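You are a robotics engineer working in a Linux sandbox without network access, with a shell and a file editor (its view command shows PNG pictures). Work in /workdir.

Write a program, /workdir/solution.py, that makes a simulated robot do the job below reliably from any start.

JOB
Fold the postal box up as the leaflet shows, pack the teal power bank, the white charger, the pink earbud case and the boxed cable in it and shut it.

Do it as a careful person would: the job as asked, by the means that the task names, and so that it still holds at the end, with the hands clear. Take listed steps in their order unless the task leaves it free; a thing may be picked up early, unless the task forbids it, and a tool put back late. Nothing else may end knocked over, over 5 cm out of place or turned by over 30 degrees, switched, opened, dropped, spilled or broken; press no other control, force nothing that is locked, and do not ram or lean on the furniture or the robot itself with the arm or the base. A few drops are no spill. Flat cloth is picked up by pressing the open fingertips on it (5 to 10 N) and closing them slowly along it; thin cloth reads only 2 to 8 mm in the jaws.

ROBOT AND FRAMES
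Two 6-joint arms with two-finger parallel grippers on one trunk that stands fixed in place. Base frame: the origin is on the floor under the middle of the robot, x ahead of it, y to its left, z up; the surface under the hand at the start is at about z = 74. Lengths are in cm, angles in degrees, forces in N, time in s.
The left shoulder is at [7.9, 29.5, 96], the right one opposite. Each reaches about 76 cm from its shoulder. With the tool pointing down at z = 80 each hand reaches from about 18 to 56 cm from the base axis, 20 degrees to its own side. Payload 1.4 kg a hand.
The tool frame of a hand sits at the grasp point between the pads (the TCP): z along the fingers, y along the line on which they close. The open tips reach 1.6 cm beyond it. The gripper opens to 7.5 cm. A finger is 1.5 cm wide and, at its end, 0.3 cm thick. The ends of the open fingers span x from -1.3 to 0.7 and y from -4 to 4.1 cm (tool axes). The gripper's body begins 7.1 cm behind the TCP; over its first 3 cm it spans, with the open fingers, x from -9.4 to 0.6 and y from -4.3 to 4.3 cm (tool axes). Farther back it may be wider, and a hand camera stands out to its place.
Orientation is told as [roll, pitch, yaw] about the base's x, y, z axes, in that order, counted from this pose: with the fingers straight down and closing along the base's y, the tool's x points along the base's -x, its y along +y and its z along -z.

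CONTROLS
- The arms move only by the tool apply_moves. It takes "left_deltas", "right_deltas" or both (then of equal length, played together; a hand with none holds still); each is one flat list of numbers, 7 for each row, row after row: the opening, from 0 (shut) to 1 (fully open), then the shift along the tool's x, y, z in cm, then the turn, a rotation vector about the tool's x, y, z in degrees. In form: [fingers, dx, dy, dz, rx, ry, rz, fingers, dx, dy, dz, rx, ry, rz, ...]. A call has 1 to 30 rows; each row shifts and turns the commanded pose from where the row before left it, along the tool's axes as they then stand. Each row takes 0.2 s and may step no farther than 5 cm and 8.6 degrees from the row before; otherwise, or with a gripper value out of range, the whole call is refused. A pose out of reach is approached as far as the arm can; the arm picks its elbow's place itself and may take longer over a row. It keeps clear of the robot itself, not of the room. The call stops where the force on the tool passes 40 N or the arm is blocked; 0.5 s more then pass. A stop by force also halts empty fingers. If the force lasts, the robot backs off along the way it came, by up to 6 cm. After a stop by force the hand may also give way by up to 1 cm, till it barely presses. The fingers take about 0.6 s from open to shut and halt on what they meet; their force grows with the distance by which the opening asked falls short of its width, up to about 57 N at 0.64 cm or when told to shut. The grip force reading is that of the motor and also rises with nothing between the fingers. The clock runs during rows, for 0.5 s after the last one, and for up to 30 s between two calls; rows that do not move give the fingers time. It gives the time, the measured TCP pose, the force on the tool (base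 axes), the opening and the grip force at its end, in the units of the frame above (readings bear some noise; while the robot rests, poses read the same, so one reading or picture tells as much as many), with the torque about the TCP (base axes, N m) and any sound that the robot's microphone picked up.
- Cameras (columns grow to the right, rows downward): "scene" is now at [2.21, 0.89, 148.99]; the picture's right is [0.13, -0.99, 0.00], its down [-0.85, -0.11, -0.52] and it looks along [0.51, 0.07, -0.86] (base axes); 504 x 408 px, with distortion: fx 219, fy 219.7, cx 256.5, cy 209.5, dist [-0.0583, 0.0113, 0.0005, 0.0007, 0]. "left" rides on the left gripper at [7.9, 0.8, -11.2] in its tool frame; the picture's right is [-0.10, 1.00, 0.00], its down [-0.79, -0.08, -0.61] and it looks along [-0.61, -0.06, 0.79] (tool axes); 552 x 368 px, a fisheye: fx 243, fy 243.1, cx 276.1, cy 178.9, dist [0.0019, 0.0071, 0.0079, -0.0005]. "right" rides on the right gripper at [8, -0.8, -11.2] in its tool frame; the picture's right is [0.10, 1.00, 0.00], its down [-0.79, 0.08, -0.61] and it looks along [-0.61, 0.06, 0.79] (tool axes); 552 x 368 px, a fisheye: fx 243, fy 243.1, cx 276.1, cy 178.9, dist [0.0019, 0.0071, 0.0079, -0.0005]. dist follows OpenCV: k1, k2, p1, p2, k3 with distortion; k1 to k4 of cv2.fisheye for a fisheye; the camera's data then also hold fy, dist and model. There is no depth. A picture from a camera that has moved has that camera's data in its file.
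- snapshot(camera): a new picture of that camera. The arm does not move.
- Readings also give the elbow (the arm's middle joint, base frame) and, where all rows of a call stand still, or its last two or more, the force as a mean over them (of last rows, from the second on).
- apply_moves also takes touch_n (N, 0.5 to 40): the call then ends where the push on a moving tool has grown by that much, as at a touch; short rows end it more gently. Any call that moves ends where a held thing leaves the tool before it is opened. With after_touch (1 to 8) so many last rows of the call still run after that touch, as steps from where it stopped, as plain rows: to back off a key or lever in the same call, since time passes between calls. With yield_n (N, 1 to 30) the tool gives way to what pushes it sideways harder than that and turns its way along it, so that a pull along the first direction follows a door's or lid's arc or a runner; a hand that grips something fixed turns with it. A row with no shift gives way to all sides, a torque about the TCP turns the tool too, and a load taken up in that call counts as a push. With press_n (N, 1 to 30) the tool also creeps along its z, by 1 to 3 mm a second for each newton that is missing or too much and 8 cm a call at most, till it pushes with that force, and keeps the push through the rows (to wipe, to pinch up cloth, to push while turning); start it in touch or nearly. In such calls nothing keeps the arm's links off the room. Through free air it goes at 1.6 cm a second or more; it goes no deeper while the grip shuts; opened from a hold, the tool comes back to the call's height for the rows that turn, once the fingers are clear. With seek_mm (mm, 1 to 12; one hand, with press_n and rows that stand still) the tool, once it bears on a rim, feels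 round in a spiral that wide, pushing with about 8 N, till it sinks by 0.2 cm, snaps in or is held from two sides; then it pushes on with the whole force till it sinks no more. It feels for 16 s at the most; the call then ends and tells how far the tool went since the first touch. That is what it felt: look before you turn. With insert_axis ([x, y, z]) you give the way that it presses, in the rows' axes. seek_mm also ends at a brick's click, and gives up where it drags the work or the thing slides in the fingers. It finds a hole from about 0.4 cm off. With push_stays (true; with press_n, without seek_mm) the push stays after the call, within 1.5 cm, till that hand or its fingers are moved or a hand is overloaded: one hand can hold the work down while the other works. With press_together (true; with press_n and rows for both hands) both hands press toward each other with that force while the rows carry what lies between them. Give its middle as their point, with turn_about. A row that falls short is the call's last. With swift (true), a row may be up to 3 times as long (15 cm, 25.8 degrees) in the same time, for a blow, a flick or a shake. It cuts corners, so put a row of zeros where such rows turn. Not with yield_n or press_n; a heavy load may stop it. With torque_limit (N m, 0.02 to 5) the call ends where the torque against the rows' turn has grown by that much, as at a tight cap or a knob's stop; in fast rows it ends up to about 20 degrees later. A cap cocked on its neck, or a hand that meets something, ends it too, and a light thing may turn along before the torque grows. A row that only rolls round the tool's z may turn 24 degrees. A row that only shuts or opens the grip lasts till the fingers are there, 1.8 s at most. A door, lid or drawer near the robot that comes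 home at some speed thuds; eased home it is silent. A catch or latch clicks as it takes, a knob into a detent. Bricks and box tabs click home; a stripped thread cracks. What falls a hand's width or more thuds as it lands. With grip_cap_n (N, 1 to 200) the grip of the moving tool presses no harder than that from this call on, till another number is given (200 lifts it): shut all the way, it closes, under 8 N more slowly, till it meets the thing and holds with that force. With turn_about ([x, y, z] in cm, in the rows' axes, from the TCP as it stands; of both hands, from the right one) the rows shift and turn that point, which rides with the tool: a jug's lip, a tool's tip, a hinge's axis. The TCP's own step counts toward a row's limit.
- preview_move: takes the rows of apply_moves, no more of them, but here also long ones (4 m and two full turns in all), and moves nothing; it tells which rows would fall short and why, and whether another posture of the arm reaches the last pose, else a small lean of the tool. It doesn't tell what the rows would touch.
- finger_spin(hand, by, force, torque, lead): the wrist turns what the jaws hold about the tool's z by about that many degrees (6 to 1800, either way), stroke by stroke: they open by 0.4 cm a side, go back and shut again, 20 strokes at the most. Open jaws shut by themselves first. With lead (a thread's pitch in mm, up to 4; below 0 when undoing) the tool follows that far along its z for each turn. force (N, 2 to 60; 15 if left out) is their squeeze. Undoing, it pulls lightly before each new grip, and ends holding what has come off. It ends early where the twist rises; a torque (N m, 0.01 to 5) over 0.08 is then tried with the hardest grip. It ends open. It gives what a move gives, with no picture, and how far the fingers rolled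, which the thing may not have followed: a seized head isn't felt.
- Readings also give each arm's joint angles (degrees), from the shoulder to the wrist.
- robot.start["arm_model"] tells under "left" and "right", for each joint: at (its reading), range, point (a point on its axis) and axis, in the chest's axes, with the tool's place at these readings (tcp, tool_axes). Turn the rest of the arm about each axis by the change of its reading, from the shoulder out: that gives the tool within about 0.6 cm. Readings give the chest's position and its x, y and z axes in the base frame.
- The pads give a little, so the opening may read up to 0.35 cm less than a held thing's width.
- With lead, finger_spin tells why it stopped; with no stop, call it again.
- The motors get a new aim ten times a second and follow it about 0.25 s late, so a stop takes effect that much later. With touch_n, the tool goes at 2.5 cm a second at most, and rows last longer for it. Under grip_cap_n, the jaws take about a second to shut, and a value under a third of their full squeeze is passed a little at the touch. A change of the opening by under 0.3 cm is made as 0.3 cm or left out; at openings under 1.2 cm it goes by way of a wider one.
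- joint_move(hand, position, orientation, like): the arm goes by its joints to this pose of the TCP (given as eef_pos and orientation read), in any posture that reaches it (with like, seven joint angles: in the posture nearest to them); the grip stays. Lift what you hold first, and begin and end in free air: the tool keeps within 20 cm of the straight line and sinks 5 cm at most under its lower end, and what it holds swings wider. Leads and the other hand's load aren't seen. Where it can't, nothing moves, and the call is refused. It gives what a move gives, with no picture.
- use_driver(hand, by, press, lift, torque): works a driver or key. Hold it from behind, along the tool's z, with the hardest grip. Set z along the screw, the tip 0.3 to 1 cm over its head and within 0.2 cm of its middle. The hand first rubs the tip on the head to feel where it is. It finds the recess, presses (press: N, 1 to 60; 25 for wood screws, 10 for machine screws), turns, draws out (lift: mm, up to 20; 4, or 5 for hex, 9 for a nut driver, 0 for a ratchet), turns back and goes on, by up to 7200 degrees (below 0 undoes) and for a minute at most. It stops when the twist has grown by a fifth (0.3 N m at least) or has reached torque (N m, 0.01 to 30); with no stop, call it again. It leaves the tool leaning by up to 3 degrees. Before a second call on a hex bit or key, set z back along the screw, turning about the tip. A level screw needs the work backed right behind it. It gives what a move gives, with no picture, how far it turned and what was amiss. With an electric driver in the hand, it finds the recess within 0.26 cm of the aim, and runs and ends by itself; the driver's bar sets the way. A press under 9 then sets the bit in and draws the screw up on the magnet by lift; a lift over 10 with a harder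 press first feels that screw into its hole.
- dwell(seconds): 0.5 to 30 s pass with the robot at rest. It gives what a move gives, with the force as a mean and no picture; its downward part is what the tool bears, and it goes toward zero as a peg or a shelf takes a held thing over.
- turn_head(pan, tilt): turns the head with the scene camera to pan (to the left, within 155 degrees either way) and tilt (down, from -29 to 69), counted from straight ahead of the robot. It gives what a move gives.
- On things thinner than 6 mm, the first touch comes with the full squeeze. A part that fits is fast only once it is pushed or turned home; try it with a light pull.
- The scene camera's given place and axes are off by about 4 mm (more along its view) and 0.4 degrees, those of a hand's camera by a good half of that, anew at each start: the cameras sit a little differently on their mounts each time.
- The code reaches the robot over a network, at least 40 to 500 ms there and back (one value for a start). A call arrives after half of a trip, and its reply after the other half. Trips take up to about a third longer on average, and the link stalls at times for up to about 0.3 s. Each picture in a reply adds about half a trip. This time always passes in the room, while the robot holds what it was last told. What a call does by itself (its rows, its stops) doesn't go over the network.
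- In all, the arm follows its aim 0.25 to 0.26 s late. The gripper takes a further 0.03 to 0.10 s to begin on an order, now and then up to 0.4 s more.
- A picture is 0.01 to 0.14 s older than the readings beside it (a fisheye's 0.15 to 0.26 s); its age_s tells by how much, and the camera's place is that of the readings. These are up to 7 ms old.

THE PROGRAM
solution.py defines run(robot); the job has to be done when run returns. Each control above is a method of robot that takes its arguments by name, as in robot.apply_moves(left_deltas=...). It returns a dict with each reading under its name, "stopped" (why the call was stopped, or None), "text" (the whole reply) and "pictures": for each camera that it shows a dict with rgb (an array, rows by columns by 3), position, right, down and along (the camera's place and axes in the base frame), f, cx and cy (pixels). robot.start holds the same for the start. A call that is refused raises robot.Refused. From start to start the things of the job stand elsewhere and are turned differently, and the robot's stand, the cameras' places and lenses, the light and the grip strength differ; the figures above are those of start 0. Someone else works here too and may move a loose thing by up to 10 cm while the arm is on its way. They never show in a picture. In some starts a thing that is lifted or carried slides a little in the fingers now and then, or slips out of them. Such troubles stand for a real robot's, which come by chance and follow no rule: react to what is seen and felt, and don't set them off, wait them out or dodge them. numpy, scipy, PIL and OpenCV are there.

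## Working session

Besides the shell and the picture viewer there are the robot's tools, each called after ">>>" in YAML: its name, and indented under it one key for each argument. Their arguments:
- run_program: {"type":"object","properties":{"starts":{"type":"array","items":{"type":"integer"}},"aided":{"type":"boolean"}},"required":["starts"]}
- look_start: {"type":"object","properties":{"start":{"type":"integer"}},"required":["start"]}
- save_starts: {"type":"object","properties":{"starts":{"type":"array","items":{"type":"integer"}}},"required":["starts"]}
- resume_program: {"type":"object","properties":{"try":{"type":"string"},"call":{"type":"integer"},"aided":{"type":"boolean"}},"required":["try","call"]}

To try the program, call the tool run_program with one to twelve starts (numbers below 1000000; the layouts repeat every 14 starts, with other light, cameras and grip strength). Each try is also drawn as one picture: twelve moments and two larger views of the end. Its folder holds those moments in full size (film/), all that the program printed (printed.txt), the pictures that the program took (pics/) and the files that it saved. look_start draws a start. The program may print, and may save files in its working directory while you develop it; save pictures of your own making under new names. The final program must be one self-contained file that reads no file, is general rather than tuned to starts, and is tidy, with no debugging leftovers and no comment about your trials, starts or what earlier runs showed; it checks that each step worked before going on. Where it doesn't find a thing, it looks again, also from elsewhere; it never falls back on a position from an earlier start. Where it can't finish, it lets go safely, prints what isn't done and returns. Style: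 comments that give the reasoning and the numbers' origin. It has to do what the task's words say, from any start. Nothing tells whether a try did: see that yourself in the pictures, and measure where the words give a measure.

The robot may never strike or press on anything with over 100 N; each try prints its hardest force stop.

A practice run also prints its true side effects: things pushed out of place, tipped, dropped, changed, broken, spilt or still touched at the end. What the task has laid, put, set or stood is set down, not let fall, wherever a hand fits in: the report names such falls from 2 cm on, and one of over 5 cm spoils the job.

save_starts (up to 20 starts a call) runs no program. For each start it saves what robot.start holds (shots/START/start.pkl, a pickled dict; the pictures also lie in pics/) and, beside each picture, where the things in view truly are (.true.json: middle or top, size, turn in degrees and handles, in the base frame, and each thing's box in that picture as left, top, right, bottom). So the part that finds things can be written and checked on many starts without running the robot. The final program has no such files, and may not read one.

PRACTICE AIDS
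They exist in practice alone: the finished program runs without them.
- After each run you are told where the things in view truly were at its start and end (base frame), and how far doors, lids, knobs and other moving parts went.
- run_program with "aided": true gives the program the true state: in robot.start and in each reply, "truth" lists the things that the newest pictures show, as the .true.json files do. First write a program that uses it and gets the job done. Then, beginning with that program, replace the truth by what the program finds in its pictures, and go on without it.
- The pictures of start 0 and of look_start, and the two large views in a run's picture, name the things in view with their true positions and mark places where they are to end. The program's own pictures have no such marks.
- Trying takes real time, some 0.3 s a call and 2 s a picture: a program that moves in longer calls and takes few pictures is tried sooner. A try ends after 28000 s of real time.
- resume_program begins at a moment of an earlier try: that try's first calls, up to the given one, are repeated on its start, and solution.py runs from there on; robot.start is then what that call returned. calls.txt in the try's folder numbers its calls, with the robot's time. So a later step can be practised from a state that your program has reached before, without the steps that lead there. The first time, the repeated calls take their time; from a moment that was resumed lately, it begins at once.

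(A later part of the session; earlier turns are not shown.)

```bash
cd /workdir; ls; ls src dev tmp; wc -l src/*; cat mk.sh; cat src/a_geom.py
```

```text
__pycache__
dev
mk.sh
pics
runs
shots
solution.py
src
start0
tmp
dev:
cam.py
crop.py
dims.py
e_preview.py
e_twohand.py
ear.py
kin.py
lay.py
lib0.py
lib1.py
lib2.py
reach1.py
refit.py
selfc.pkl
selfc.py
sheet.py
stiff.py
tsee.py

src:
a_geom.py
b_see.py
c_move.py
d_crease.py
k_job.py
y_dev.py

tmp:
a.py
all0.png
all1.png
d_old.py
d_old2.py
e.py
l1.png
l2.png
o.png
r.py
s0_left.png
s0_right.png
s0_scene.png
   98 src/a_geom.py
  288 src/b_see.py
  131 src/c_move.py
  194 src/d_crease.py
  123 src/k_job.py
   92 src/y_dev.py
  926 total
#!/bin/bash
# mk.sh experiment.py : builds solution.py from the parts and an experiment
cd /workdir; cat src/[a-x]_*.py src/y_dev.py $1 > solution.py; python -m py_compile solution.py
import cv2
import numpy as np
from scipy import ndimage
from scipy.spatial.transform import Rotation

# ---------------------------------------------------------------- geometry

X, Y, Z = np.eye(3)
TABLE = 74.0            # height of the work surface, as the task gives it
TIP = 1.6               # the fingertips reach this far beyond the TCP
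SPAN = 7.5              # full opening of the gripper
DOWN = np.diag([-1., 1., -1.])      # tool axes at orientation [0, 0, 0]
SHOULDER = {'left': np.array([6., 30., 96.]), 'right': np.array([6., -30., 96.])}


def sin(deg):
    return np.sin(np.radians(deg))


def cos(deg):
    return np.cos(np.radians(deg))


def unit(v):
    return v / np.maximum(np.linalg.norm(v, axis=-1, keepdims=True), 1e-9)


def turn(vector):
    """Rotation matrix of a rotation vector given in degrees."""
    return Rotation.from_rotvec(vector, degrees=True).as_matrix()


def turn_of(matrix):
    return Rotation.from_matrix(matrix).as_rotvec(degrees=True)


def wrist(hand, p, R):
    """The wrist's centre, from the first joint's axis (lengths from arm_model)."""
    return p - 16.63 * R[:, 2] - 4.4 * R[:, 0] - SHOULDER[hand]


def joints(hand, p, R):
    """Joint angles for a tool pose, the reach that the arm has left (cm), and each joint's
    line as a point and an axis."""
    side = 1 if hand == 'right' else -1
    w, z = wrist(hand, p, R), R[:, 2]
    out = unit(w * [1, 1, 0])
    across = np.cross(Z, out)
    pitch = np.degrees(np.arctan2(z @ out, z[2])) % 360
    sway = np.degrees(np.arcsin(np.clip(z @ across, -1, 1)))
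    x, h = w @ out - 2 - 7.38 * sin(pitch), w[2] - 7.38 * cos(pitch)
    upper, fore, far = 26.4, 25.22, np.hypot(x, h)
    bend = np.degrees(np.arccos(np.clip((far**2 - upper**2 - fore**2) / (2 * upper * fore), -1, 1)))
    lift = np.degrees(np.arctan2(x, h) - np.arctan2(fore * sin(bend), upper + fore * cos(bend)))
    front = cos(pitch) * out - sin(pitch) * Z
    roll = np.degrees(np.arctan2(front @ R[:, 1], front @ R[:, 0]))
    angles = [side * np.degrees(np.arctan2(w[1], w[0])), lift, bend + 13.75,
              pitch - lift - bend - 13.75, 90 - side * sway, -side * roll]
    points = [0 * Z, 2 * out, (2 + upper * sin(lift)) * out + upper * cos(lift) * Z, (2 + x) * out + h * Z, w, w]
    return np.array(angles), upper + fore - far, (SHOULDER[hand] + points, np.array([Z, across, across, across, front, z]))


def pushing(hand, p, R, point, force):
    """The pose to ask for so that the soft arm stays at (p, R) while its `point` exerts `force`."""
    points, axes = joints(hand, p, R)[2]
    torques = np.sum(axes * np.cross(point - points, force), axis=1) / 100
    # degrees per N m, from the lag of the readings behind the command under load
    spins = axes * (torques * [0.16, 0.14, 0.17, 1.9, 1.9, 1.9])[:, None]
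    return p + np.radians(np.cross(spins, p - points).sum(axis=0)), turn(spins.sum(axis=0)) @ R


def ease(hand, p, R):
    """Degrees between a pose and the nearest joint limit; negative if out of reach."""
    q, spare, _ = joints(hand, p, R)
    if spare <= 0:
        return 5 * spare
    return min(np.min(q - [-148, -88, 14, -88, 2, -118]), np.min([173, 118, 175, 88, 178, 118] - q))

# Balls that stand for an arm where the robot keeps the two apart, fitted to preview_move's
# answers: link (0 forearm, 1 wrist, 2 hand), centre in that link's axes, radius.
BALLS = np.array([(0, -2.8, 5.6, 2, 1.9), (0, -8, 0, 4, 3.5), (0, 1.7, 0, -1.1, 4.7), (1, -5.4, 0, -3.1, 3.2),
                  (1, 0.4, 0, 6.7, 3.4), (1, -1.9, 0, -0.4, 3.6), (2, -4.7, 0, -15.1, 3.3), (2, -8, 0, -9.6, 2.6),
                  (2, -6.7, 5.3, -9, 1.2), (2, -6.7, -5.3, -9, 1.2), (2, -2.6, 0, -6.3, 2.8), (2, 0, 0, 0.5, 1.3),
                  (2, 8.5, 0, -12, 2), (2, 3.9, 0, -12, 1.2)])


def balls(hand, p, R):
    points, axes = joints(hand, p, R)[2]
    links = [(points[k], np.c_[a, axes[1], np.cross(a, axes[1])])
             for k in (3, 4) for a in [unit(points[k] - points[k - 1])]] + [(p, R)]
    return np.array([links[int(b[0])][0] + links[int(b[0])][1] @ b[1:4] for b in BALLS])


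def gap(one, other):
    """Room (cm) between two arms, each given by its balls; `other` may hold many poses."""
    return np.min(np.linalg.norm(one[:, None] - other[..., None, :, :], axis=-1) - BALLS[:, 4] - BALLS[:, 4:])
```

```bash
cd /workdir; cat src/b_see.py src/c_move.py
```

```text
# ---------------------------------------------------------------- the blank
# Its own frame: origin on the table under the middle of the floor panel, u across (away
# from the robot), v along it toward the front wall, z up. Sizes in cm, read off rectified
# pictures of the flat blank. A panel: parent, a point of its crease, outward way, outline.

CARD = 0.27


def mirrored(half):
    return half + [(-u, v) for u, v in reversed(half)]


PANELS = {
    'floor': (None, (0, 0), (0, 1), mirrored([(9.15, -8.68), (9.15, 8.64)])),
    'front wall': ('floor', (0, 8.64), (0, 1), mirrored([(9.3, 8.64), (9.3, 13.44)])),
    'wall top': ('front wall', (0, 13.44), (0, 1), mirrored([(9.0, 13.44), (9.0, 14.12)])),
    'inner wall': ('wall top', (0, 14.12), (0, 1), mirrored(
        [(9.0, 14.12), (8.67, 18.62), (6.8, 18.62), (6.6, 18.95), (3.6, 18.95), (3.4, 18.62)])),
    'back wall': ('floor', (0, -8.68), (0, -1), mirrored([(9.3, -8.68), (9.3, -13.49)])),
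    'lid': ('back wall', (0, -13.49), (0, -1), mirrored([(8.85, -13.49), (8.85, -29.8)])),
    'tuck': ('lid', (0, -29.8), (0, -1), mirrored([(8.35, -29.8), (7.1, -33.9)])),
}
for _end, _s in (('near', -1), ('far', 1)):
    for _name, _parent, _crease, _out, _outline in (
            ('side', 'floor', (9.15, 0), (_s, 0), [(9.15, -8.4), (14.0, -8.4), (14.0, 8.3), (9.15, 8.3)]),
            ('front ear', _end + ' side', (11.6, 8.31), (0, 1),
             [(9.6, 8.3), (13.85, 8.3), (13.85, 12.1), (12.8, 14.2), (9.6, 14.2)]),
            ('back ear', _end + ' side', (11.6, -8.31), (0, -1),
             [(9.6, -8.4), (13.85, -8.4), (13.85, -12.0), (12.8, -14.0), (9.6, -14.0)]),
            ('wing', 'lid', (8.74, -22.5), (_s, 0),
             [(8.74, -14.15), (10.25, -14.9), (11.25, -16.0), (12.7, -18.6), (12.7, -27.67), (8.74, -29.1)])):
        PANELS[f'{_end} {_name}'] = (_parent, (_s * _crease[0], _crease[1]), _out,
                                     [(_s * u, v) for u, v in _outline])


def rim(outline, step=0.7):
    """Points round a flat outline, at half the card's thickness, and their tangents."""
    corners = np.array([(u, v, CARD / 2) for u, v in outline])
    points, tangents = [], []
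    for a, b in zip(corners, np.roll(corners, -1, axis=0)):
        n = max(1, round(np.linalg.norm(b - a) / step))
        points += [a + (b - a) * (i + 0.5) / n for i in range(n)]
        tangents += [unit(b - a)] * n
    return np.array(points), np.array(tangents)


RIMS = {name: rim(panel[3]) for name, panel in PANELS.items()}
OWNER = np.concatenate([[k] * len(RIMS[name][0]) for k, name in enumerate(PANELS)])
# creases show as darker lines; the wall top's two lie too close together to tell apart
LINED = np.concatenate([(abs((RIMS[name][0][:, :2] - crease) @ out) < 0.12) & (name not in ('floor', 'wall top', 'inner wall'))
                        for name, (_, crease, out, _) in PANELS.items()])


class Blank:
    """Where the blank is believed to lie, and how far each crease is bent."""

    def __init__(self, x, y, yaw, bent=None):
        self.x, self.y, self.yaw = x, y, yaw
        self.bent = dict(bent or dict.fromkeys(PANELS, 0.))

    def axes(self):
        return turn(Z * self.yaw)

    def world(self, point):
        return np.asarray(point, float) @ self.axes().T + [self.x, self.y, TABLE]

    def local(self, point):
        return (point - np.array([self.x, self.y, TABLE])) @ self.axes()

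    def frames(self):
        """For each panel, the turn and shift that take flat coordinates to the base frame."""
        frames = {None: (self.axes(), self.world([0, 0, 0]))}
        for name, (parent, crease, out, _) in PANELS.items():
            R, t = frames[parent]
            pivot, bend = np.array([*crease, CARD / 2]), turn(np.cross([*out, 0], Z) * self.bent[name])
            frames[name] = (R @ bend, t + R @ (pivot - bend @ pivot))
        return frames

    def rims(self):
        """For each panel: its rim's points, their tangents and its normal, in the base frame."""
        frames = self.frames()
        return [(points @ frames[name][0].T + frames[name][1], tangents @ frames[name][0].T,
                 np.tile(frames[name][0][:, 2], (len(points), 1))) for name, (points, tangents) in RIMS.items()]


# ---------------------------------------------------------------- pictures

APEX = (0.46, 0.19)      # where a fingertip's point shows: tool x, and y beyond the pad


def sample(image, uv, order=1):
    return ndimage.map_coordinates(image, [uv[..., 1], uv[..., 0]], order=order)


class View:
    """One picture. A hand's camera rides on the tool, whose true pose differs from the one
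    read by a turn `skew` (degrees) about the TCP and a shift `slip` (cm); the camera sits
    `mount` (cm, tool axes) off its given place."""

    def __init__(self, picture, tool=None, opening=SPAN, skew=(0, 0, 0), slip=(0, 0, 0), mount=(0, 0, 0)):
        self.picture, self.tool, self.opening = picture, tool, opening
        self.skew, self.slip, self.mount = (np.array(v, float) for v in (skew, slip, mount))
        self.rgb = np.asarray(picture['rgb'], np.float32)
        log = np.log(cv2.GaussianBlur(self.rgb, (0, 0), 0.8) + 2)
        # log(red / blue) ignores shadows; it is about 0.28 higher on card than on the table
        self.brown = log[..., 0] - log[..., 2]
        self.light = log.mean(axis=2)

    def camera(self):
        axes = np.array([self.picture[k] for k in ('right', 'down', 'along')], float).T
        place = np.array(self.picture['position'], float)
        if self.tool is None:
            return place, axes
        E = turn(self.skew)
        return self.tool[0] + self.slip + E @ (place - self.tool[0] + self.tool[1] @ self.mount), E @ axes

    def project(self, points):
        place, axes = self.camera()
        c, k = self.picture, self.picture['dist']
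        x, y, z = np.moveaxis((points - place) @ axes, -1, 0)
        if c['model'] == 'fisheye':
            r = np.maximum(np.hypot(x, y), 1e-9)
            angle = np.arctan2(r, z)
            a2 = np.minimum(angle**2, 2.)
            gain = angle / r * (1 + a2 * (k[0] + a2 * (k[1] + a2 * (k[2] + a2 * k[3]))))
            x, y = x * gain, y * gain
        else:
            x, y = x / np.maximum(z, 1.), y / np.maximum(z, 1.)
            r2 = np.minimum(x * x + y * y, 4.)
            gain = 1 + r2 * (k[0] + r2 * (k[1] + r2 * k[4]))
            x, y = (x * gain + 2 * k[2] * x * y + k[3] * (r2 + 2 * x * x),
                    y * gain + k[2] * (r2 + 2 * y * y) + 2 * k[3] * x * y)
        return np.stack([c['f'] * x + c['cx'], c['fy'] * y + c['cy']], axis=-1)

    def shows(self, points):
        """Whether points lie in the picture and are not behind the camera's own gripper."""
        uv = self.project(points)
        h, w = self.light.shape
        seen = (uv.min(axis=-1) > 3) & (uv[..., 0] < w - 4) & (uv[..., 1] < h - 4)
        if self.tool is None:
            return seen
        seen &= np.hypot(uv[..., 0] - self.picture['cx'], uv[..., 1] - self.picture['cy']) < 262
        R, p = turn(self.skew) @ self.tool[1], self.tool[0] + self.slip
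        eye, ray = (self.camera()[0] - p) @ R, (points - self.camera()[0]) @ R
        # a finger is a wedge that grows from its tip to 10 cm by 2 cm at its root
        for depth in np.arange(0, 9, 0.5):
            t = (TIP - depth - eye[2]) / np.maximum(ray[..., 2], 1e-9)
            x, y = eye[0] + t * ray[..., 0], abs(eye[1] + t * ray[..., 1]) - self.opening / 2
            seen &= ~((t < 1) & (x < 1.2) & (x > -1.2 - depth) & (y > -0.25) & (y < 0.6 + 0.22 * depth))
        return seen & ((uv[..., 1] < 244) | (abs(uv[..., 0] - self.picture['cx']) > 165))    # the gripper's body

    def find_mount(self):
        """The camera's offset on the open gripper, from where the fingertips show; or None."""
        p, R = self.tool
        tips = p + self.slip + np.array([[APEX[0], s * (self.opening / 2 + APEX[1]), TIP] for s in (-1, 1)]) @ (turn(self.skew) @ R).T
        found = []
        for u, v in self.project(tips):
            patch = cv2.resize(cv2.getRectSubPix(self.rgb.mean(axis=2), (40, 40), (u, v + 6)), (160, 160))
            dark, bright = np.percentile(patch[110:], 15), np.median(patch[:20])
            labels, _ = ndimage.label(patch < (dark + bright) / 2)
            rows, columns = np.nonzero(labels == np.argmax(np.bincount(labels[140:].ravel())[1:]) + 1) if labels[140:].any() else ((), ())
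            if bright < dark + 25 or len(rows) == 0 or rows.min() < 8:
                return None
            top = rows < rows.min() + 10
            found.append([u + (columns[top].mean() - 79.5) / 4, v + 6 + (rows[top].mean() - 79.5) / 4])
        self.found = np.array(found)  #D
        axes = turn(self.skew) @ R
        J = np.stack([(self.project(tips - 0.1 * a) - self.project(tips)).ravel() / 0.1 for a in axes.T], axis=1)
        miss = (found - self.project(tips)).ravel()
        offset = np.linalg.solve(J.T @ J + 2 * np.eye(3), J.T @ miss)
        return self.mount + offset if np.abs(miss - J @ offset).max() < 1.2 else None

    def flat(self, blank, us, vs):
        """Colour and visibility on a grid of the table, laid out along the blank's axes."""
        grid = blank.world(np.stack([*np.meshgrid(us, vs, indexing='ij'), np.full((len(us), len(vs)), CARD)], -1))
        uv = self.project(grid)
        return sample(self.brown, uv), self.shows(grid) & (sample(self.light, uv) > np.log(35))


def card_level(brown):
    """The value of `brown` that parts card from table: midway between the two heaps."""
    counts = ndimage.gaussian_filter1d(np.histogram(brown, bins=80, range=(0, 0.8))[0].astype(float), 3)
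    pairs = np.sqrt(counts[:-28] * counts[28:])
    peaks = np.flatnonzero((pairs == ndimage.maximum_filter1d(pairs, 9)) & (pairs >= 0.4 * pairs.max()))
    return 0.145 + 0.01 * peaks[-1]     # the floor and the table make a greyer pair


def search(view, blank, reach, turns):
    """Slide and turn the blank's silhouette over the table to where it covers most card."""
    cell = 0.4
    us, vs = np.arange(-20 - reach, 20 + reach, cell), np.arange(-40 - reach, 26 + reach, cell)
    pad, eye, best = round(reach / cell), blank.local(view.camera()[0]), None
    shape = np.zeros((len(us) - 2 * pad, len(vs) - 2 * pad), np.uint8)
    for points, _, _ in blank.rims():
        p = blank.local(points)
        p = eye + (p - eye) * ((CARD - eye[2]) / np.minimum(p[:, 2:] - eye[2], -1.))
        cv2.fillPoly(shape, [np.round((p[:, 1::-1] - [vs[pad], us[pad]]) / cell).astype(np.int32)], 1)
    level = None
    for extra in sorted(turns, key=abs):
        trial = Blank(blank.x, blank.y, blank.yaw + extra, blank.bent)
        brown, seen = view.flat(trial, us, vs)
        level = level or card_level(brown[seen])
        card = (brown > level) & (brown < level + 0.4)
        votes = np.where(seen, np.where(card, 1., np.where(abs(brown - level + 0.1) < 0.12, -1., -0.2)), 0.)
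        score = cv2.matchTemplate(votes.astype(np.float32), shape.astype(np.float32), cv2.TM_CCORR)
        i, j = np.unravel_index(np.argmax(score), score.shape)
        if best is None or score[i, j] > best[0]:
            best = score[i, j], trial.world([(i - pad) * cell, (j - pad) * cell, 0]), trial.yaw
    return Blank(*best[1][:2], best[2], blank.bent), best[0] * cell**2


def marks(view, blank):
    """The rim points that this picture should show: on the outline against the table, or on
    a crease line. Gives their numbers, the face (+1 or -1) on which they show, their pixels,
    their normals there and, for a line, half its width in pixels."""
    rims, eye = blank.rims(), view.camera()[0]
    shown = np.zeros(view.light.shape, np.uint8)
    raised = [np.ptp(points[:, 2]) > 0.8 or points[0, 2] > TABLE + 1 for points, _, _ in rims]
    for k in sorted(range(len(rims)), key=lambda k: (raised[k], -np.linalg.norm(rims[k][0].mean(axis=0) - eye))):
        cv2.fillPoly(shown, [np.round(view.project(rims[k][0])).astype(np.int32)], 1 + int(raised[k]))
    points, tangents, normals = (np.concatenate(part) for part in zip(*rims))
    uv = view.project(points)
    across = unit(view.project(points + 0.1 * tangents) - uv)[:, ::-1] * [1, -1]
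    ahead, behind = (np.array([sample(shown, uv + k * s * across, 0) for k in (3, 5, 7)]) for s in (1, -1))
    outline = ~ahead.any(axis=0) & (behind[0] > 0) | ~behind.any(axis=0) & (ahead[0] > 0)
    across = across * np.where(ahead.any(axis=0), -1, 1)[:, None]
    width = abs(np.sum((view.project(points + 0.45 * np.cross(normals, tangents)) - uv) * across, axis=1))
    line = LINED & (ahead[1] == 1) & (behind[1] == 1) & (width > 2.2)
    face = np.where(line, 1, np.sign(np.sum((view.project(points + normals * CARD / 2) - uv) * across, axis=1)))
    keep = np.flatnonzero((outline | line) & view.shows(points))
    uv = view.project(points + normals * face[:, None] * CARD / 2)
    return keep, face[keep], uv[keep], across[keep], (width * line)[keep]


def match(view, uv, across, width, reach):
    """How far along its normal each mark finds its edge or line, and whether it does."""
    offsets = np.arange(-reach, reach + 1.)
    path, normal = uv[:, None] + offsets[:, None] * across[:, None], across[:, None]
    step = np.mean([sample(view.brown, path - k * normal) - sample(view.brown, path + k * normal) for k in (1, 2, 3)], axis=0)
    step *= np.minimum(sample(view.light, path - 3 * normal), sample(view.light, path + 3 * normal)) > np.log(35)
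    wide = normal * width[:, None, None]
    left, middle, right = (np.mean([sample(view.light, path + s * wide + t * wide[..., ::-1] * [1, -1])
                                    for t in (-1, -0.5, 0, 0.5, 1)], axis=0) for s in (-1, 0, 1))
    # a crease is some 6 % darker than the card on both sides; scaled to count like an edge
    groove = 4.5 * ((left + right) / 2 - middle - 0.3 * abs(left - right))
    step = np.where(width[:, None] > 0, groove * (groove < 0.8), step)
    at = np.argmax(np.minimum(step, 0.35) * (1 - 0.4 * (offsets / reach)**2), axis=1)
    near = np.clip(at[:, None] + np.arange(-2, 3), 0, 2 * reach)
    top = np.take_along_axis(step, near, axis=1)
    weight = np.maximum(top - 0.6 * top.max(axis=1, keepdims=True), 1e-6)
    return np.sum(weight * near, axis=1) / weight.sum(axis=1) - reach, top.max(axis=1) > 0.11


def fit(view, blank, loose=None, shift=2., twist=4., skew=1.5, reaches=(14, 9, 5, 3, 3)):
    """Pull the blank's outline onto the picture's edges. This moves the blank, bends the
    creases named in `loose` and, for a hand's camera, corrects the view's skew and slip; the
    other arguments say how far off each may be. Gives the blank and the share that matched."""
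    loose = loose or {}
    start = np.array([blank.x, blank.y, blank.yaw, *view.skew, *view.slip, *(blank.bent[n] for n in loose)])
    spread = np.array([shift, shift, twist, skew, skew, skew, 0.3, 0.3, 0.4, *loose.values()])

    def apply(x):
        view.skew, view.slip = x[3:6], x[6:9]
        return Blank(*x[:3], {**blank.bent, **dict(zip(loose, x[9:]))})

    def pixels(x):
        points, _, normals = (np.concatenate(part)[keep] for part in zip(*apply(x).rims()))
        return np.sum(view.project(points + normals * face[:, None] * CARD / 2) * across, axis=1)

    x, share = start.copy(), 0.
    for reach in reaches:
        keep, face, uv, across, width = marks(view, apply(x))
        miss, found = match(view, uv, across, width, reach)
        if found.sum() < 15:
            return apply(start), 0.
        here = pixels(x)
        J = np.stack([(pixels(x + 0.02 * d) - here) / 0.02 for d in np.diag(spread)], axis=1)
        move = np.zeros(len(x))
        for scale in np.array([0.6, 0.4, 0.25, 0.2, 0.2]) * reach:
            # neighbours err alike, so a point counts as if it were good to 1.5 pixels only
            weight = found / (1 + ((miss - J @ move) / scale)**2)**2 / 1.5**2
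            move = np.linalg.solve(J.T @ (J * weight[:, None]) + np.eye(len(x)),
                                   J.T @ (weight * miss) + (start - x) / spread)
        x = x + move * spread
        share = np.mean(found & (abs(miss - J @ move) < 1.5))
    return apply(x), share


# ---------------------------------------------------------------- the arms

class Trouble(Exception):
    """A step that could not be done."""


class Arms:
    """Moves the hands to true poses. The readings come from the motors and are some degrees
    off, so each hand carries a correction that its camera keeps up to date."""

    def __init__(self, robot):
        self.robot, self.reply = robot, dict(robot.start)
        self.aimed = {hand: self.read(hand) for hand in SHOULDER}
        self.opening = {hand: min(self.get(hand, 'gripper_width'), SPAN) for hand in SHOULDER}
        self.skew = {hand: np.zeros(3) for hand in SHOULDER}     # in the arm's upright plane
        self.slip = {hand: np.zeros(3) for hand in SHOULDER}
        self.mounts = {hand: [] for hand in SHOULDER}

    def get(self, hand, reading):
        return np.array(self.reply[f'{hand}_{reading}'], float)

    def read(self, hand):
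        angles = self.get(hand, 'orientation')
        return self.get(hand, 'eef_pos'), Rotation.from_euler('xyz', angles, degrees=True).as_matrix() @ DOWN

    @staticmethod
    def plane(hand, p, R):
        w = wrist(hand, p, R)
        return turn(Z * np.degrees(np.arctan2(w[1], w[0])))

    def true(self, hand, pose=None):
        p, R = pose or self.read(hand)
        return p + self.slip[hand], turn(self.plane(hand, p, R) @ self.skew[hand]) @ R

    def goal(self, hand):
        """The true pose that the hand was last sent to."""
        return self.true(hand, self.aimed[hand])

    def asked(self, hand, p, R):
        """What the motors must read for the hand to be truly at a pose."""
        return p - self.slip[hand], turn(-self.plane(hand, p, R) @ self.skew[hand]) @ R

    def ease(self, hand, p, R, *_):
        return ease(hand, *self.asked(hand, p, R))

    def tip(self, hand):
        p, R = self.true(hand)
        return p + TIP * R[:, 2]

    def view(self, hand):
        self.reply.update(self.robot.dwell(seconds=0.5))    # the picture is older than its pose
        picture = self.robot.snapshot(camera=hand)['pictures'][hand]
        tool = self.read(hand)
        view = View(picture, tool, self.get(hand, 'gripper_width'),
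                    self.plane(hand, *tool) @ self.skew[hand], self.slip[hand])
        mount = view.find_mount() if view.opening > SPAN - 0.2 else None
        if mount is not None:
            self.mounts[hand].append(mount)
        if self.mounts[hand]:
            view.mount = np.median(self.mounts[hand], axis=0)
        return view

    def learn(self, hand, view):
        self.skew[hand], self.slip[hand] = self.plane(hand, *view.tool).T @ view.skew, view.slip.copy()

    def move(self, paths, step=4.5, angle=8.3, still=0, **options):
        """Play lists of (position, axes, opening) waypoints, one list a hand. Gives None,
        or why the move ended early."""
        rows = {hand: [] for hand in paths}
        for k in range(max(map(len, paths.values()))):
            legs, count = {}, 1
            for hand, path in paths.items():
                p, R, opening = path[min(k, len(path) - 1)]
                # the gripper ignores or rounds up changes under 0.3 cm
                if opening is not None and (abs(opening - self.opening[hand]) > 0.305 or opening == 0):
                    self.opening[hand] = float(np.clip(opening, 0, SPAN))
                p, R = self.asked(hand, p, R)
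                legs[hand] = p - self.aimed[hand][0], turn_of(self.aimed[hand][1].T @ R)
                count = max(count, int(np.ceil(np.linalg.norm(legs[hand][0]) / step - 1e-6)),
                            int(np.ceil(np.linalg.norm(legs[hand][1]) / angle - 1e-6)))
            for hand, (shift, spin) in legs.items():
                for _ in range(count):
                    p, R = self.aimed[hand]
                    rows[hand].append([self.opening[hand] / SPAN, *(R.T @ shift / count), *(spin / count)])
                    self.aimed[hand] = p + shift / count, R @ turn(spin / count)
        for hand in paths:
            rows[hand] += [[self.opening[hand] / SPAN, 0, 0, 0, 0, 0, 0]] * still
        for first in range(0, len(rows[hand]), 30):
            deltas = {hand + '_deltas': [float(x) for row in rows[hand][first:first + 30] for x in row] for hand in rows}
            self.reply.update(self.robot.apply_moves(**deltas, **options))
            record(self, paths)  #D
            short = [line for line in self.reply['text'].split('\n') if 'out of reach' in line]
            if self.reply['stopped'] or short:
                # the robot now counts its rows from where the hands have got to
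                for hand in paths:
                    self.aimed[hand] = self.read(hand)
                stopnote(self.reply['stopped'] or short[0])  #D
                return self.reply['stopped'] or short[0]
        return None

    def shift(self, hand, by, opening=None, **options):
        p, R = self.goal(hand)
        return self.move({hand: [(p + by, R, opening)]}, **options)

    def raised(self, hand, p, R, clear):
        """The pose lifted till both fingertips are `clear` cm over the table; where the arm
        can't do that, the hand tilts its wrist toward the shoulder."""
        tip = p + TIP * R[:, 2]
        for tilt in range(0, 61, 4):
            S = turn(-tilt * self.plane(hand, p, R)[:, 1]) @ R
            q = tip - TIP * S[:, 2] + max(0., TABLE + clear + SPAN / 2 * abs(S[2, 1]) - tip[2]) * Z
            if self.ease(hand, q, S) > 4:
                return q, S
        return q + TIP * (S[:, 2] - R[:, 2]), R

    def route(self, hand, p, R, opening, clear):
        """Waypoints to a pose that keep the fingertips `clear` cm over the table on the way."""
        ends = [self.raised(hand, *pose, clear) for pose in (self.goal(hand), (p, R))]
        path = [(*ends[0], None)]
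        rolls = [joints(hand, *pose)[0][5] for pose in ends]
        if abs(rolls[0] - rolls[1]) > 100:
            # the shortest turn might run into the last joint's stop
            middle = (ends[0][0] + ends[1][0]) / 2
            spin = np.mean(rolls) * (-1 if hand == 'right' else 1)
            path.append((*self.raised(hand, middle, self.plane(hand, middle, DOWN) @ turn(Z * spin) @ DOWN, clear), opening))
        return path + [(*ends[1], opening), (p, R, opening)]

    def travel(self, hand, p, R, opening, clear=9.):
        return self.move({hand: self.route(hand, p, R, opening, clear)})
```

```bash
cd /workdir; cat src/d_crease.py src/k_job.py
```

```text
# ---------------------------------------------------------------- creasing
# Card springs back by about half, so a flap that has to stand upright is first folded nearly
# flat. One hand does that: its inner finger holds the card down behind the crease, its outer
# finger takes the flap's edge, and the hand rolls inward while the jaws close.

NOTCH = 0.31            # the smallest change of the opening that the gripper makes


def springs_back_to(peak):
    """Where a crease comes to rest after a bend to `peak` degrees (measured on this card)."""
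    return max(0., 0.56 * (peak - 10))


def straddle(out, side, roll, lean=0.):
    """Tool axes with the jaws across a crease whose flap points along `out`: rolled inward
    about the crease by `roll`, leaning along it by `lean`; `side` picks the outer finger."""
    y = side * out
    return turn(np.cross(out, Z) * roll) @ turn(out * lean) @ np.c_[np.cross(Z, y), y, -Z]


def corner(radius, angle, inset, roll):
    """A point of the flap's outer face from the inner fingertip: along the jaws, and up the fingers."""
    x = radius * cos(angle) + CARD / 2 * sin(angle) + inset
    z = radius * sin(angle) - CARD / 2 * (1 + cos(angle))
    return x * cos(roll) + z * sin(roll), z * cos(roll) - x * sin(roll)


class Foothold:
    """A hand whose inner fingertip is pressed on one spot of the card and stays there, while
    the hand rolls, spins and closes about it."""

    def __init__(self, arms, hand, blank, spot, out, side, opening, roll=0., lean=0.):
        self.arms, self.hand, self.blank, self.side = arms, hand, blank, side
        self.spot, self.out, self.opening, self.roll, self.lean = np.array([*spot[:2], CARD]), out, opening, roll, lean
        self.depth, self.push, self.borne = 0., 0., 1.      # borne: the inner finger's share of the push

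    def pose(self, lift=0., push=0.):
        R = self.blank.axes() @ straddle(self.out, self.side, self.roll, self.lean)
        # a rolled finger stands on its back edge, 0.3 cm behind the pad
        heel = self.blank.world(self.spot - 0.28 * self.out + lift * Z)
        p = heel - R @ [0, -self.side * (self.opening / 2 + 0.28), TIP] + 0.75 * abs(sin(self.lean)) * Z
        load = heel + R[:, 1] * self.side * self.opening * (1 - self.borne)
        return (*pushing(self.hand, p, R, load, -Z * push), self.opening)

    def felt(self):
        return self.arms.get(self.hand, 'ft_force')[2]

    def bear(self, push):
        """Go to the present pose, pushing down with `push`. Gives the squeeze."""
        # the arm yields upward by 1 cm for about 45 N
        self.depth += np.clip((self.push - self.felt()) / 45, -0.3, 0.3) if self.push else 0.
        self.push = push
        stopped = self.arms.move({self.hand: [self.pose(-self.depth, push)]})
        note(self)  #D
        if stopped:
            raise Trouble('the hand was stopped')
        return self.squeeze()

    def squeeze(self):
        """The outer pad's force. The jaws give 1 cm for 62 N, and on a rolled hand half of
        what the inner finger bears along them helps to close them."""
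        give = self.arms.get(self.hand, 'gripper_width') - self.arms.opening[self.hand]
        grip = self.arms.get(self.hand, 'grip_force')
        return (grip if grip > 1 else min(62 * give, 0.)) + self.felt() * sin(max(self.roll, 0)) / 2

    def land(self, push, over):
        self.arms.travel(self.hand, *self.arms.raised(self.hand, *self.pose()[:2], over), self.opening, over)
        self.arms.move({self.hand: [self.pose(1.)]}, step=1.5)
        self.arms.move({self.hand: [self.pose(), self.pose(0, 0.7 * push)]}, step=0.3)
        self.push = push
        for _ in range(7):
            if abs(self.felt() - push) < 3:
                break
            self.bear(push)
        NOTE[1:] = [f'z{self.depth:.1f}']  #D

    def level(self):
        """Roll till both fingertips bear, as the torque about the TCP tells."""
        stride, last = 1.2, 0
        for _ in range(7):
            push, twist = (self.blank.axes().T @ self.arms.get(self.hand, k) for k in ('ft_force', 'ft_torque'))
            share = 0.5 - (100 * twist @ np.cross(self.out, Z) - TIP * push @ self.out) / (max(push[2], 5) * self.opening)
            if 0.25 < share < 0.8:
                break
            way = 1 if share < 0.5 else -1
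            stride /= 2 if way == -last or 0.1 < share < 0.9 else 1
            self.roll, last = self.roll + way * stride, way
            self.depth += np.radians(way * stride) * self.opening / 2
            self.bear(self.push)
            NOTE[-1] = f'({self.roll:.1f})'  #D

    def most_roll(self):
        """How far the wrist can roll here, with some degrees to spare."""
        now, best = self.roll, 20
        for self.roll in range(22, 58, 2):
            if min(self.arms.ease(self.hand, *self.pose(0.3, push)) for push in (0, 24)) < 3:
                break
            best = self.roll
        self.roll = now
        return best

    def leave(self, path, over):
        """Let go by way of `path`, open the jaws, and roll back while rising."""
        self.opening, self.roll = SPAN, min(self.roll, self.most_roll() - 6)
        path = path + [self.pose(-self.depth, 6), self.pose(0.3)]
        self.roll = min(self.roll, 5.)
        self.arms.move({self.hand: path + [(*self.arms.raised(self.hand, *self.pose()[:2], over), SPAN)]}, step=2.5)


def lift_flap(foot, length, angle, inset):
    """Raise a flap by its edge, to about upright at best. Gives its angle and the inset.

    Up to about 40 degrees from the pad the edge sticks to it, so it is carried by rolling;
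    beyond that it slides up the pad as the jaws close, with next to no grip force."""
    most, reach = foot.most_roll(), corner(length, angle, 0, 0)[0]
    # A closing step that makes the inner finger skid shakes the edge down a little. While the
    # edge is at the very tip, the stroke must get by on one hard squeeze.
    low = length * sin(angle) < 0.7
    foot.bear(7)
    foot.opening = min(foot.opening - NOTCH, reach + inset - 0.05)
    foot.bear(7)
    squeeze = foot.bear(17 if low else 24)
    for _ in range(4 if angle < 36 else 0):
        if squeeze > (9 if low else 3.5):
            break
        foot.opening -= NOTCH
        squeeze = foot.bear(foot.push)
    if angle < 36:
        inset = foot.arms.get(foot.hand, 'gripper_width') - reach
    on_pad, foot.borne, angles = corner(length, angle, inset, foot.roll)[1], 1., np.arange(0., 100.)
    slack = 0.
    while angle < (84 if foot.roll < 20 else 78) and foot.opening > 3:
        # far rolled, friction in the jaws hides the squeeze: go by how the span has shrunk
        closing = squeeze < (7 if low else 4.5) if foot.roll < 20 or low else slack > 0.12
        if closing and low or foot.roll >= most:
            break
        if closing:
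            foot.opening -= NOTCH
            foot.roll = min(most, foot.roll + (2.5 if angle - foot.roll < 45 and foot.roll > 1 else 0))
        else:
            foot.roll = min(most, foot.roll + (6 if squeeze > 10 else 3.5))
        squeeze, width = foot.bear(24), foot.arms.get(foot.hand, 'gripper_width')
        if closing and squeeze < 4.5 and angle - foot.roll > 33:
            angle = max(angle, angles[corner(length, angles, inset, foot.roll)[0] > width].max(initial=0))
            on_pad = corner(length, angle, inset, foot.roll)[1]
        else:
            height = on_pad * cos(foot.roll) + width * sin(foot.roll) + 0.2
            angle = max(angle, np.degrees(np.arcsin(min(height / length, 0.997))))
            if closing or foot.roll < 20:
                inset = min(inset, (width - corner(length, angle, 0, foot.roll)[0]) / cos(foot.roll))
        slack = width - corner(length, angle, inset, foot.roll)[0]
        NOTE[-1] += f'~{angle:.0f};'  #D
    return angle, inset


def fold_over(foot, length, angle, inset, peak):
    """Push a raised flap over: first the outer pad bears on its edge, then the fingertip on its
    face, at about 0.6 of its length. Gives the angle reached and the way back."""
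    most, back = min(foot.most_roll(), 42), []
    for aim in np.arange(angle + 1, peak + 1):
        x, z = corner(0.62 * length, max(aim, 115), inset, 0)
        roll = min(most, np.degrees(np.arctan2(z, x)), max(foot.roll, aim - 68), foot.roll + 8)
        if aim - roll < 90:
            width = corner(length, aim, inset, roll)[0]
        elif aim > 160:
            width = np.hypot(x, z)
        else:
            width = (inset * sin(aim) + CARD / 2 * (1 + cos(aim))) / sin(aim - roll)
        if aim - roll > 90 and corner(length, aim, inset, roll)[0] < 0.6:
            break       # the edge would meet the inner finger
        if width < foot.opening - NOTCH or abs(roll - foot.roll) > 6 and aim > 120 or aim + 1 > peak:
            foot.roll, foot.opening = roll, width if width < foot.opening - NOTCH else foot.opening
            foot.borne = np.interp(aim, [110, 175], [1, 0.5])
            if foot.bear(22) > 22:
                break
            angle = aim
            back.insert(0, (aim, foot.pose(-foot.depth, 10), foot.roll))
            NOTE[-1] += f'~{angle:.0f};'  #D
    back = [step for step in back if step[0] > 110][1::2]
    if back:
        foot.roll, foot.opening = back[-1][2], back[-1][1][2]
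    return angle, [step[1] for step in back]


# Flaps that are creased on the table: the point of the crease where the hand works, the
# flap's length, which finger is the outer one, and how far it is bent in the end.
FLAPS = {'near side': ((-9.15, -4), 4.85, 1, 142), 'far side': ((9.15, -4), 4.85, -1, 142),
         'near wing': ((-8.74, -23), 3.96, 1, 178), 'far wing': ((8.74, -23), 3.96, 1, 178),
         'tuck': ((0, -29.8), 4.1, -1, 170), 'inner wall': ((-1, 13.8), 4.82, 1, 0)}

# The outer fingertip's way round an ear's hinge: inward of it, beyond it, roll and lean.
EAR_WALK = [(-1.3, 2.6, 2, 0), (-0.4, 3.6, 2, 0), (0.7, 3.8, 2, 0), (1.8, 3.6, 2, 0), (2.8, 3.2, 2, 0), (3.5, 2.6, 3, 0), (4, 1.6, 7, 0),
            (4.2, 0.5, 10, 0), (4.1, -0.5, 13, 5), (3.9, -1.4, 15, 10), (3.4, -2.1, 17, 15), (2.9, -2.6, 18, 20), (2.2, -3.1, 19, 22)]

# ---------------------------------------------------------------- the job

class Job:
    def __init__(self, robot):
        self.robot, self.arms, self.blank = robot, Arms(robot), None

    def find_blank(self):
        view = View(self.robot.snapshot(camera='scene')['pictures']['scene'])
        if self.blank is None:
            blank, _ = search(view, Blank(43, -13, 0), 16, range(-30, 31, 3))
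        else:
            blank, _ = search(view, self.blank, 12, range(-12, 13, 4))
        self.blank, share = fit(view, blank, reaches=(5, 3, 3))
        seen('scene', view, self.blank, share)  #D

    def look(self, hand, loose=None, first=False):
        """Place the blank afresh, as the hand's own camera sees it."""
        view = self.arms.view(hand)
        if first:
            blank, share = fit(view, self.blank, loose, 0.6, 0.5, 4., (28, 20, 14, 9, 5, 3, 3))
        else:
            near, _ = search(view, self.blank, 4, (-4, 0, 4))
            blank, share = fit(view, near, loose, reaches=(20, 14, 9, 5, 3, 3))
        seen(hand, view, blank, share, loose)  #D
        self.blank = blank
        self.arms.learn(hand, view)
        return share

    def stroke(self, name, hand='right'):
        """Bend one flap further, with one hand."""
        out, (crease, length, side, peak) = np.array([*PANELS[name][2], 0.]), FLAPS[name]
        angle = start = max(self.blank.bent[name] + self.blank.bent['wall top'] * (name == 'inner wall'), 0.)
        height, reach = length * sin(start), corner(length, start, 0, 0)[0]
        # close to the crease the span from the inner finger to the edge hardly changes
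        inset = 1.0 if height < 0.7 else min(7.0 - reach, length + 0.9)
        opening = min(SPAN, inset + reach + 0.6 + start / 60)
        roll = -np.degrees(CARD / opening) if start < 50 else 2.
        foot = Foothold(self.arms, hand, self.blank, [*crease, 0] - out * inset, out, side, opening, roll)
        foot.borne, back = 0.5 if start < 50 else 1., []
        NOTE[:] = [f'{name} from {start:.1f} d{inset:.1f}']; DEV['flap'] = name.replace('inner wall', 'wall top,inner wall')  #D
        try:
            foot.land(17, height + 1.5)
            if start < 50:
                foot.level()
                angle, inset = lift_flap(foot, length, start, inset)
            if angle - foot.roll > 44 and foot.roll < 20:
                angle, back = fold_over(foot, length, angle, inset, peak)
        except Trouble:
            pass        # the next look tells what came of it
        foot.leave(back, length + 1)
        self.blank.bent[name] = max(start, springs_back_to(angle))
        log(*NOTE, f'peak {angle:.0f}')  #D

    def inspect(self, name, hand='right', spread=8., inward=6.):
        """Look at a flap from the inside, where its edge stands out against the table."""
        out, (crease, length, side, _) = np.array([*PANELS[name][2], 0.]), FLAPS[name]
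        R = self.blank.axes() @ straddle(out, side, 0)
        spot = self.blank.world(np.array([*crease, 2]) - out * inward)
        self.arms.travel(hand, *self.arms.raised(hand, spot, R, 7), SPAN, clear=7)
        cheat(self)  #D
        return self.look(hand, {name: spread})

    def drag(self, x, y, hand='right'):
        """Slide the blank: the fingertips hold on card better than card does on the table."""
        by = np.array([x - self.blank.x, y - self.blank.y, 0])
        foot = Foothold(self.arms, hand, self.blank, (-2, -4), X, -1, 3.)
        foot.borne = 0.5
        NOTE[:] = ['drag']; DEV['flap'] = 'floor'  #D
        foot.land(10, 7)
        foot.blank = self.blank = Blank(x, y, self.blank.yaw, self.blank.bent)
        self.arms.move({hand: [foot.pose(-foot.depth, 10)]}, step=1.)
        self.arms.move({hand: [foot.pose(), (*self.arms.raised(hand, *foot.pose()[:2], 7), None)]}, step=1.5)
        log(*NOTE, by.round(1))  #D

    def crease(self, name, enough):
        self.inspect(name, spread=0.1)
        for _ in range(8):
            if self.blank.bent[name] >= enough:
                return
            if np.hypot(self.blank.x - 39, self.blank.y + 15) > 2:
                self.drag(39, -15)
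                self.inspect(name, spread=0.1)
            self.stroke(name)
            expected = self.blank.bent[name]  #D
            self.inspect(name, spread=0.1, inward=0); self.inspect(name, spread=0.1)
            log(f'      -> {tell(name)} expected {expected:.0f}')  #D

    def fold_ear(self, name, hand='right'):
        """With the inner fingertip on the card just beyond the ear's sweep, walk the outer one
        round the ear's hinge."""
        end, which, _ = name.split()
        su, sv = 1 if end == 'far' else -1, 1 if which == 'front' else -1
        tilt = cos(self.blank.bent[end + ' side'])

        def spot(a, b, height):
            """A point `a` inward of the ear's hinge and `b` beyond it, where the side is `height` high."""
            return np.array([su * (9.15 + height * tilt - a), sv * (8.31 + b), 0])

        heel = spot(6.2, 2.5, 4)

        def steps(side):
            """A finger is a wedge with one upright edge. That edge leads at first; later the
            hand leans so that neither edge touches the ear close to its hinge."""
            for a, b, roll, lean in EAR_WALK:
                reach = spot(a, b, 4) - heel
                yield (unit(reach), min(SPAN, np.linalg.norm(reach) / cos(roll)), roll,
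                       -side * (lean if side == -su * sv else 40 - lean))

        def room(side):
            feet = [Foothold(self.arms, hand, self.blank, heel, out, side, *rest) for out, *rest in steps(side)]
            return min(12, *(self.arms.ease(hand, *foot.pose()) for foot in feet)) - 0.5 * side * su * sv

        side = max((1, -1), key=room)
        NOTE[:] = [f'{name} side {side} {room(1):.0f} {room(-1):.0f}']; DEV['flap'] = f'{name},{end} side'  #D
        walk, back = list(steps(side)), []
        foot = Foothold(self.arms, hand, self.blank, heel, walk[0][0], side, *walk[0][1:])
        foot.land(18, 6)
        for foot.out, foot.opening, foot.roll, foot.lean in walk[1:]:
            foot.bear(18)
            back.insert(0, foot.pose(-foot.depth, 18))
        self.arms.move({hand: back[1:6] + [(*self.arms.raised(hand, *back[5][:2], 6.5), None)]}, step=2.5)
        log(*NOTE, '->', tell(name, end + ' side'))  #D
```

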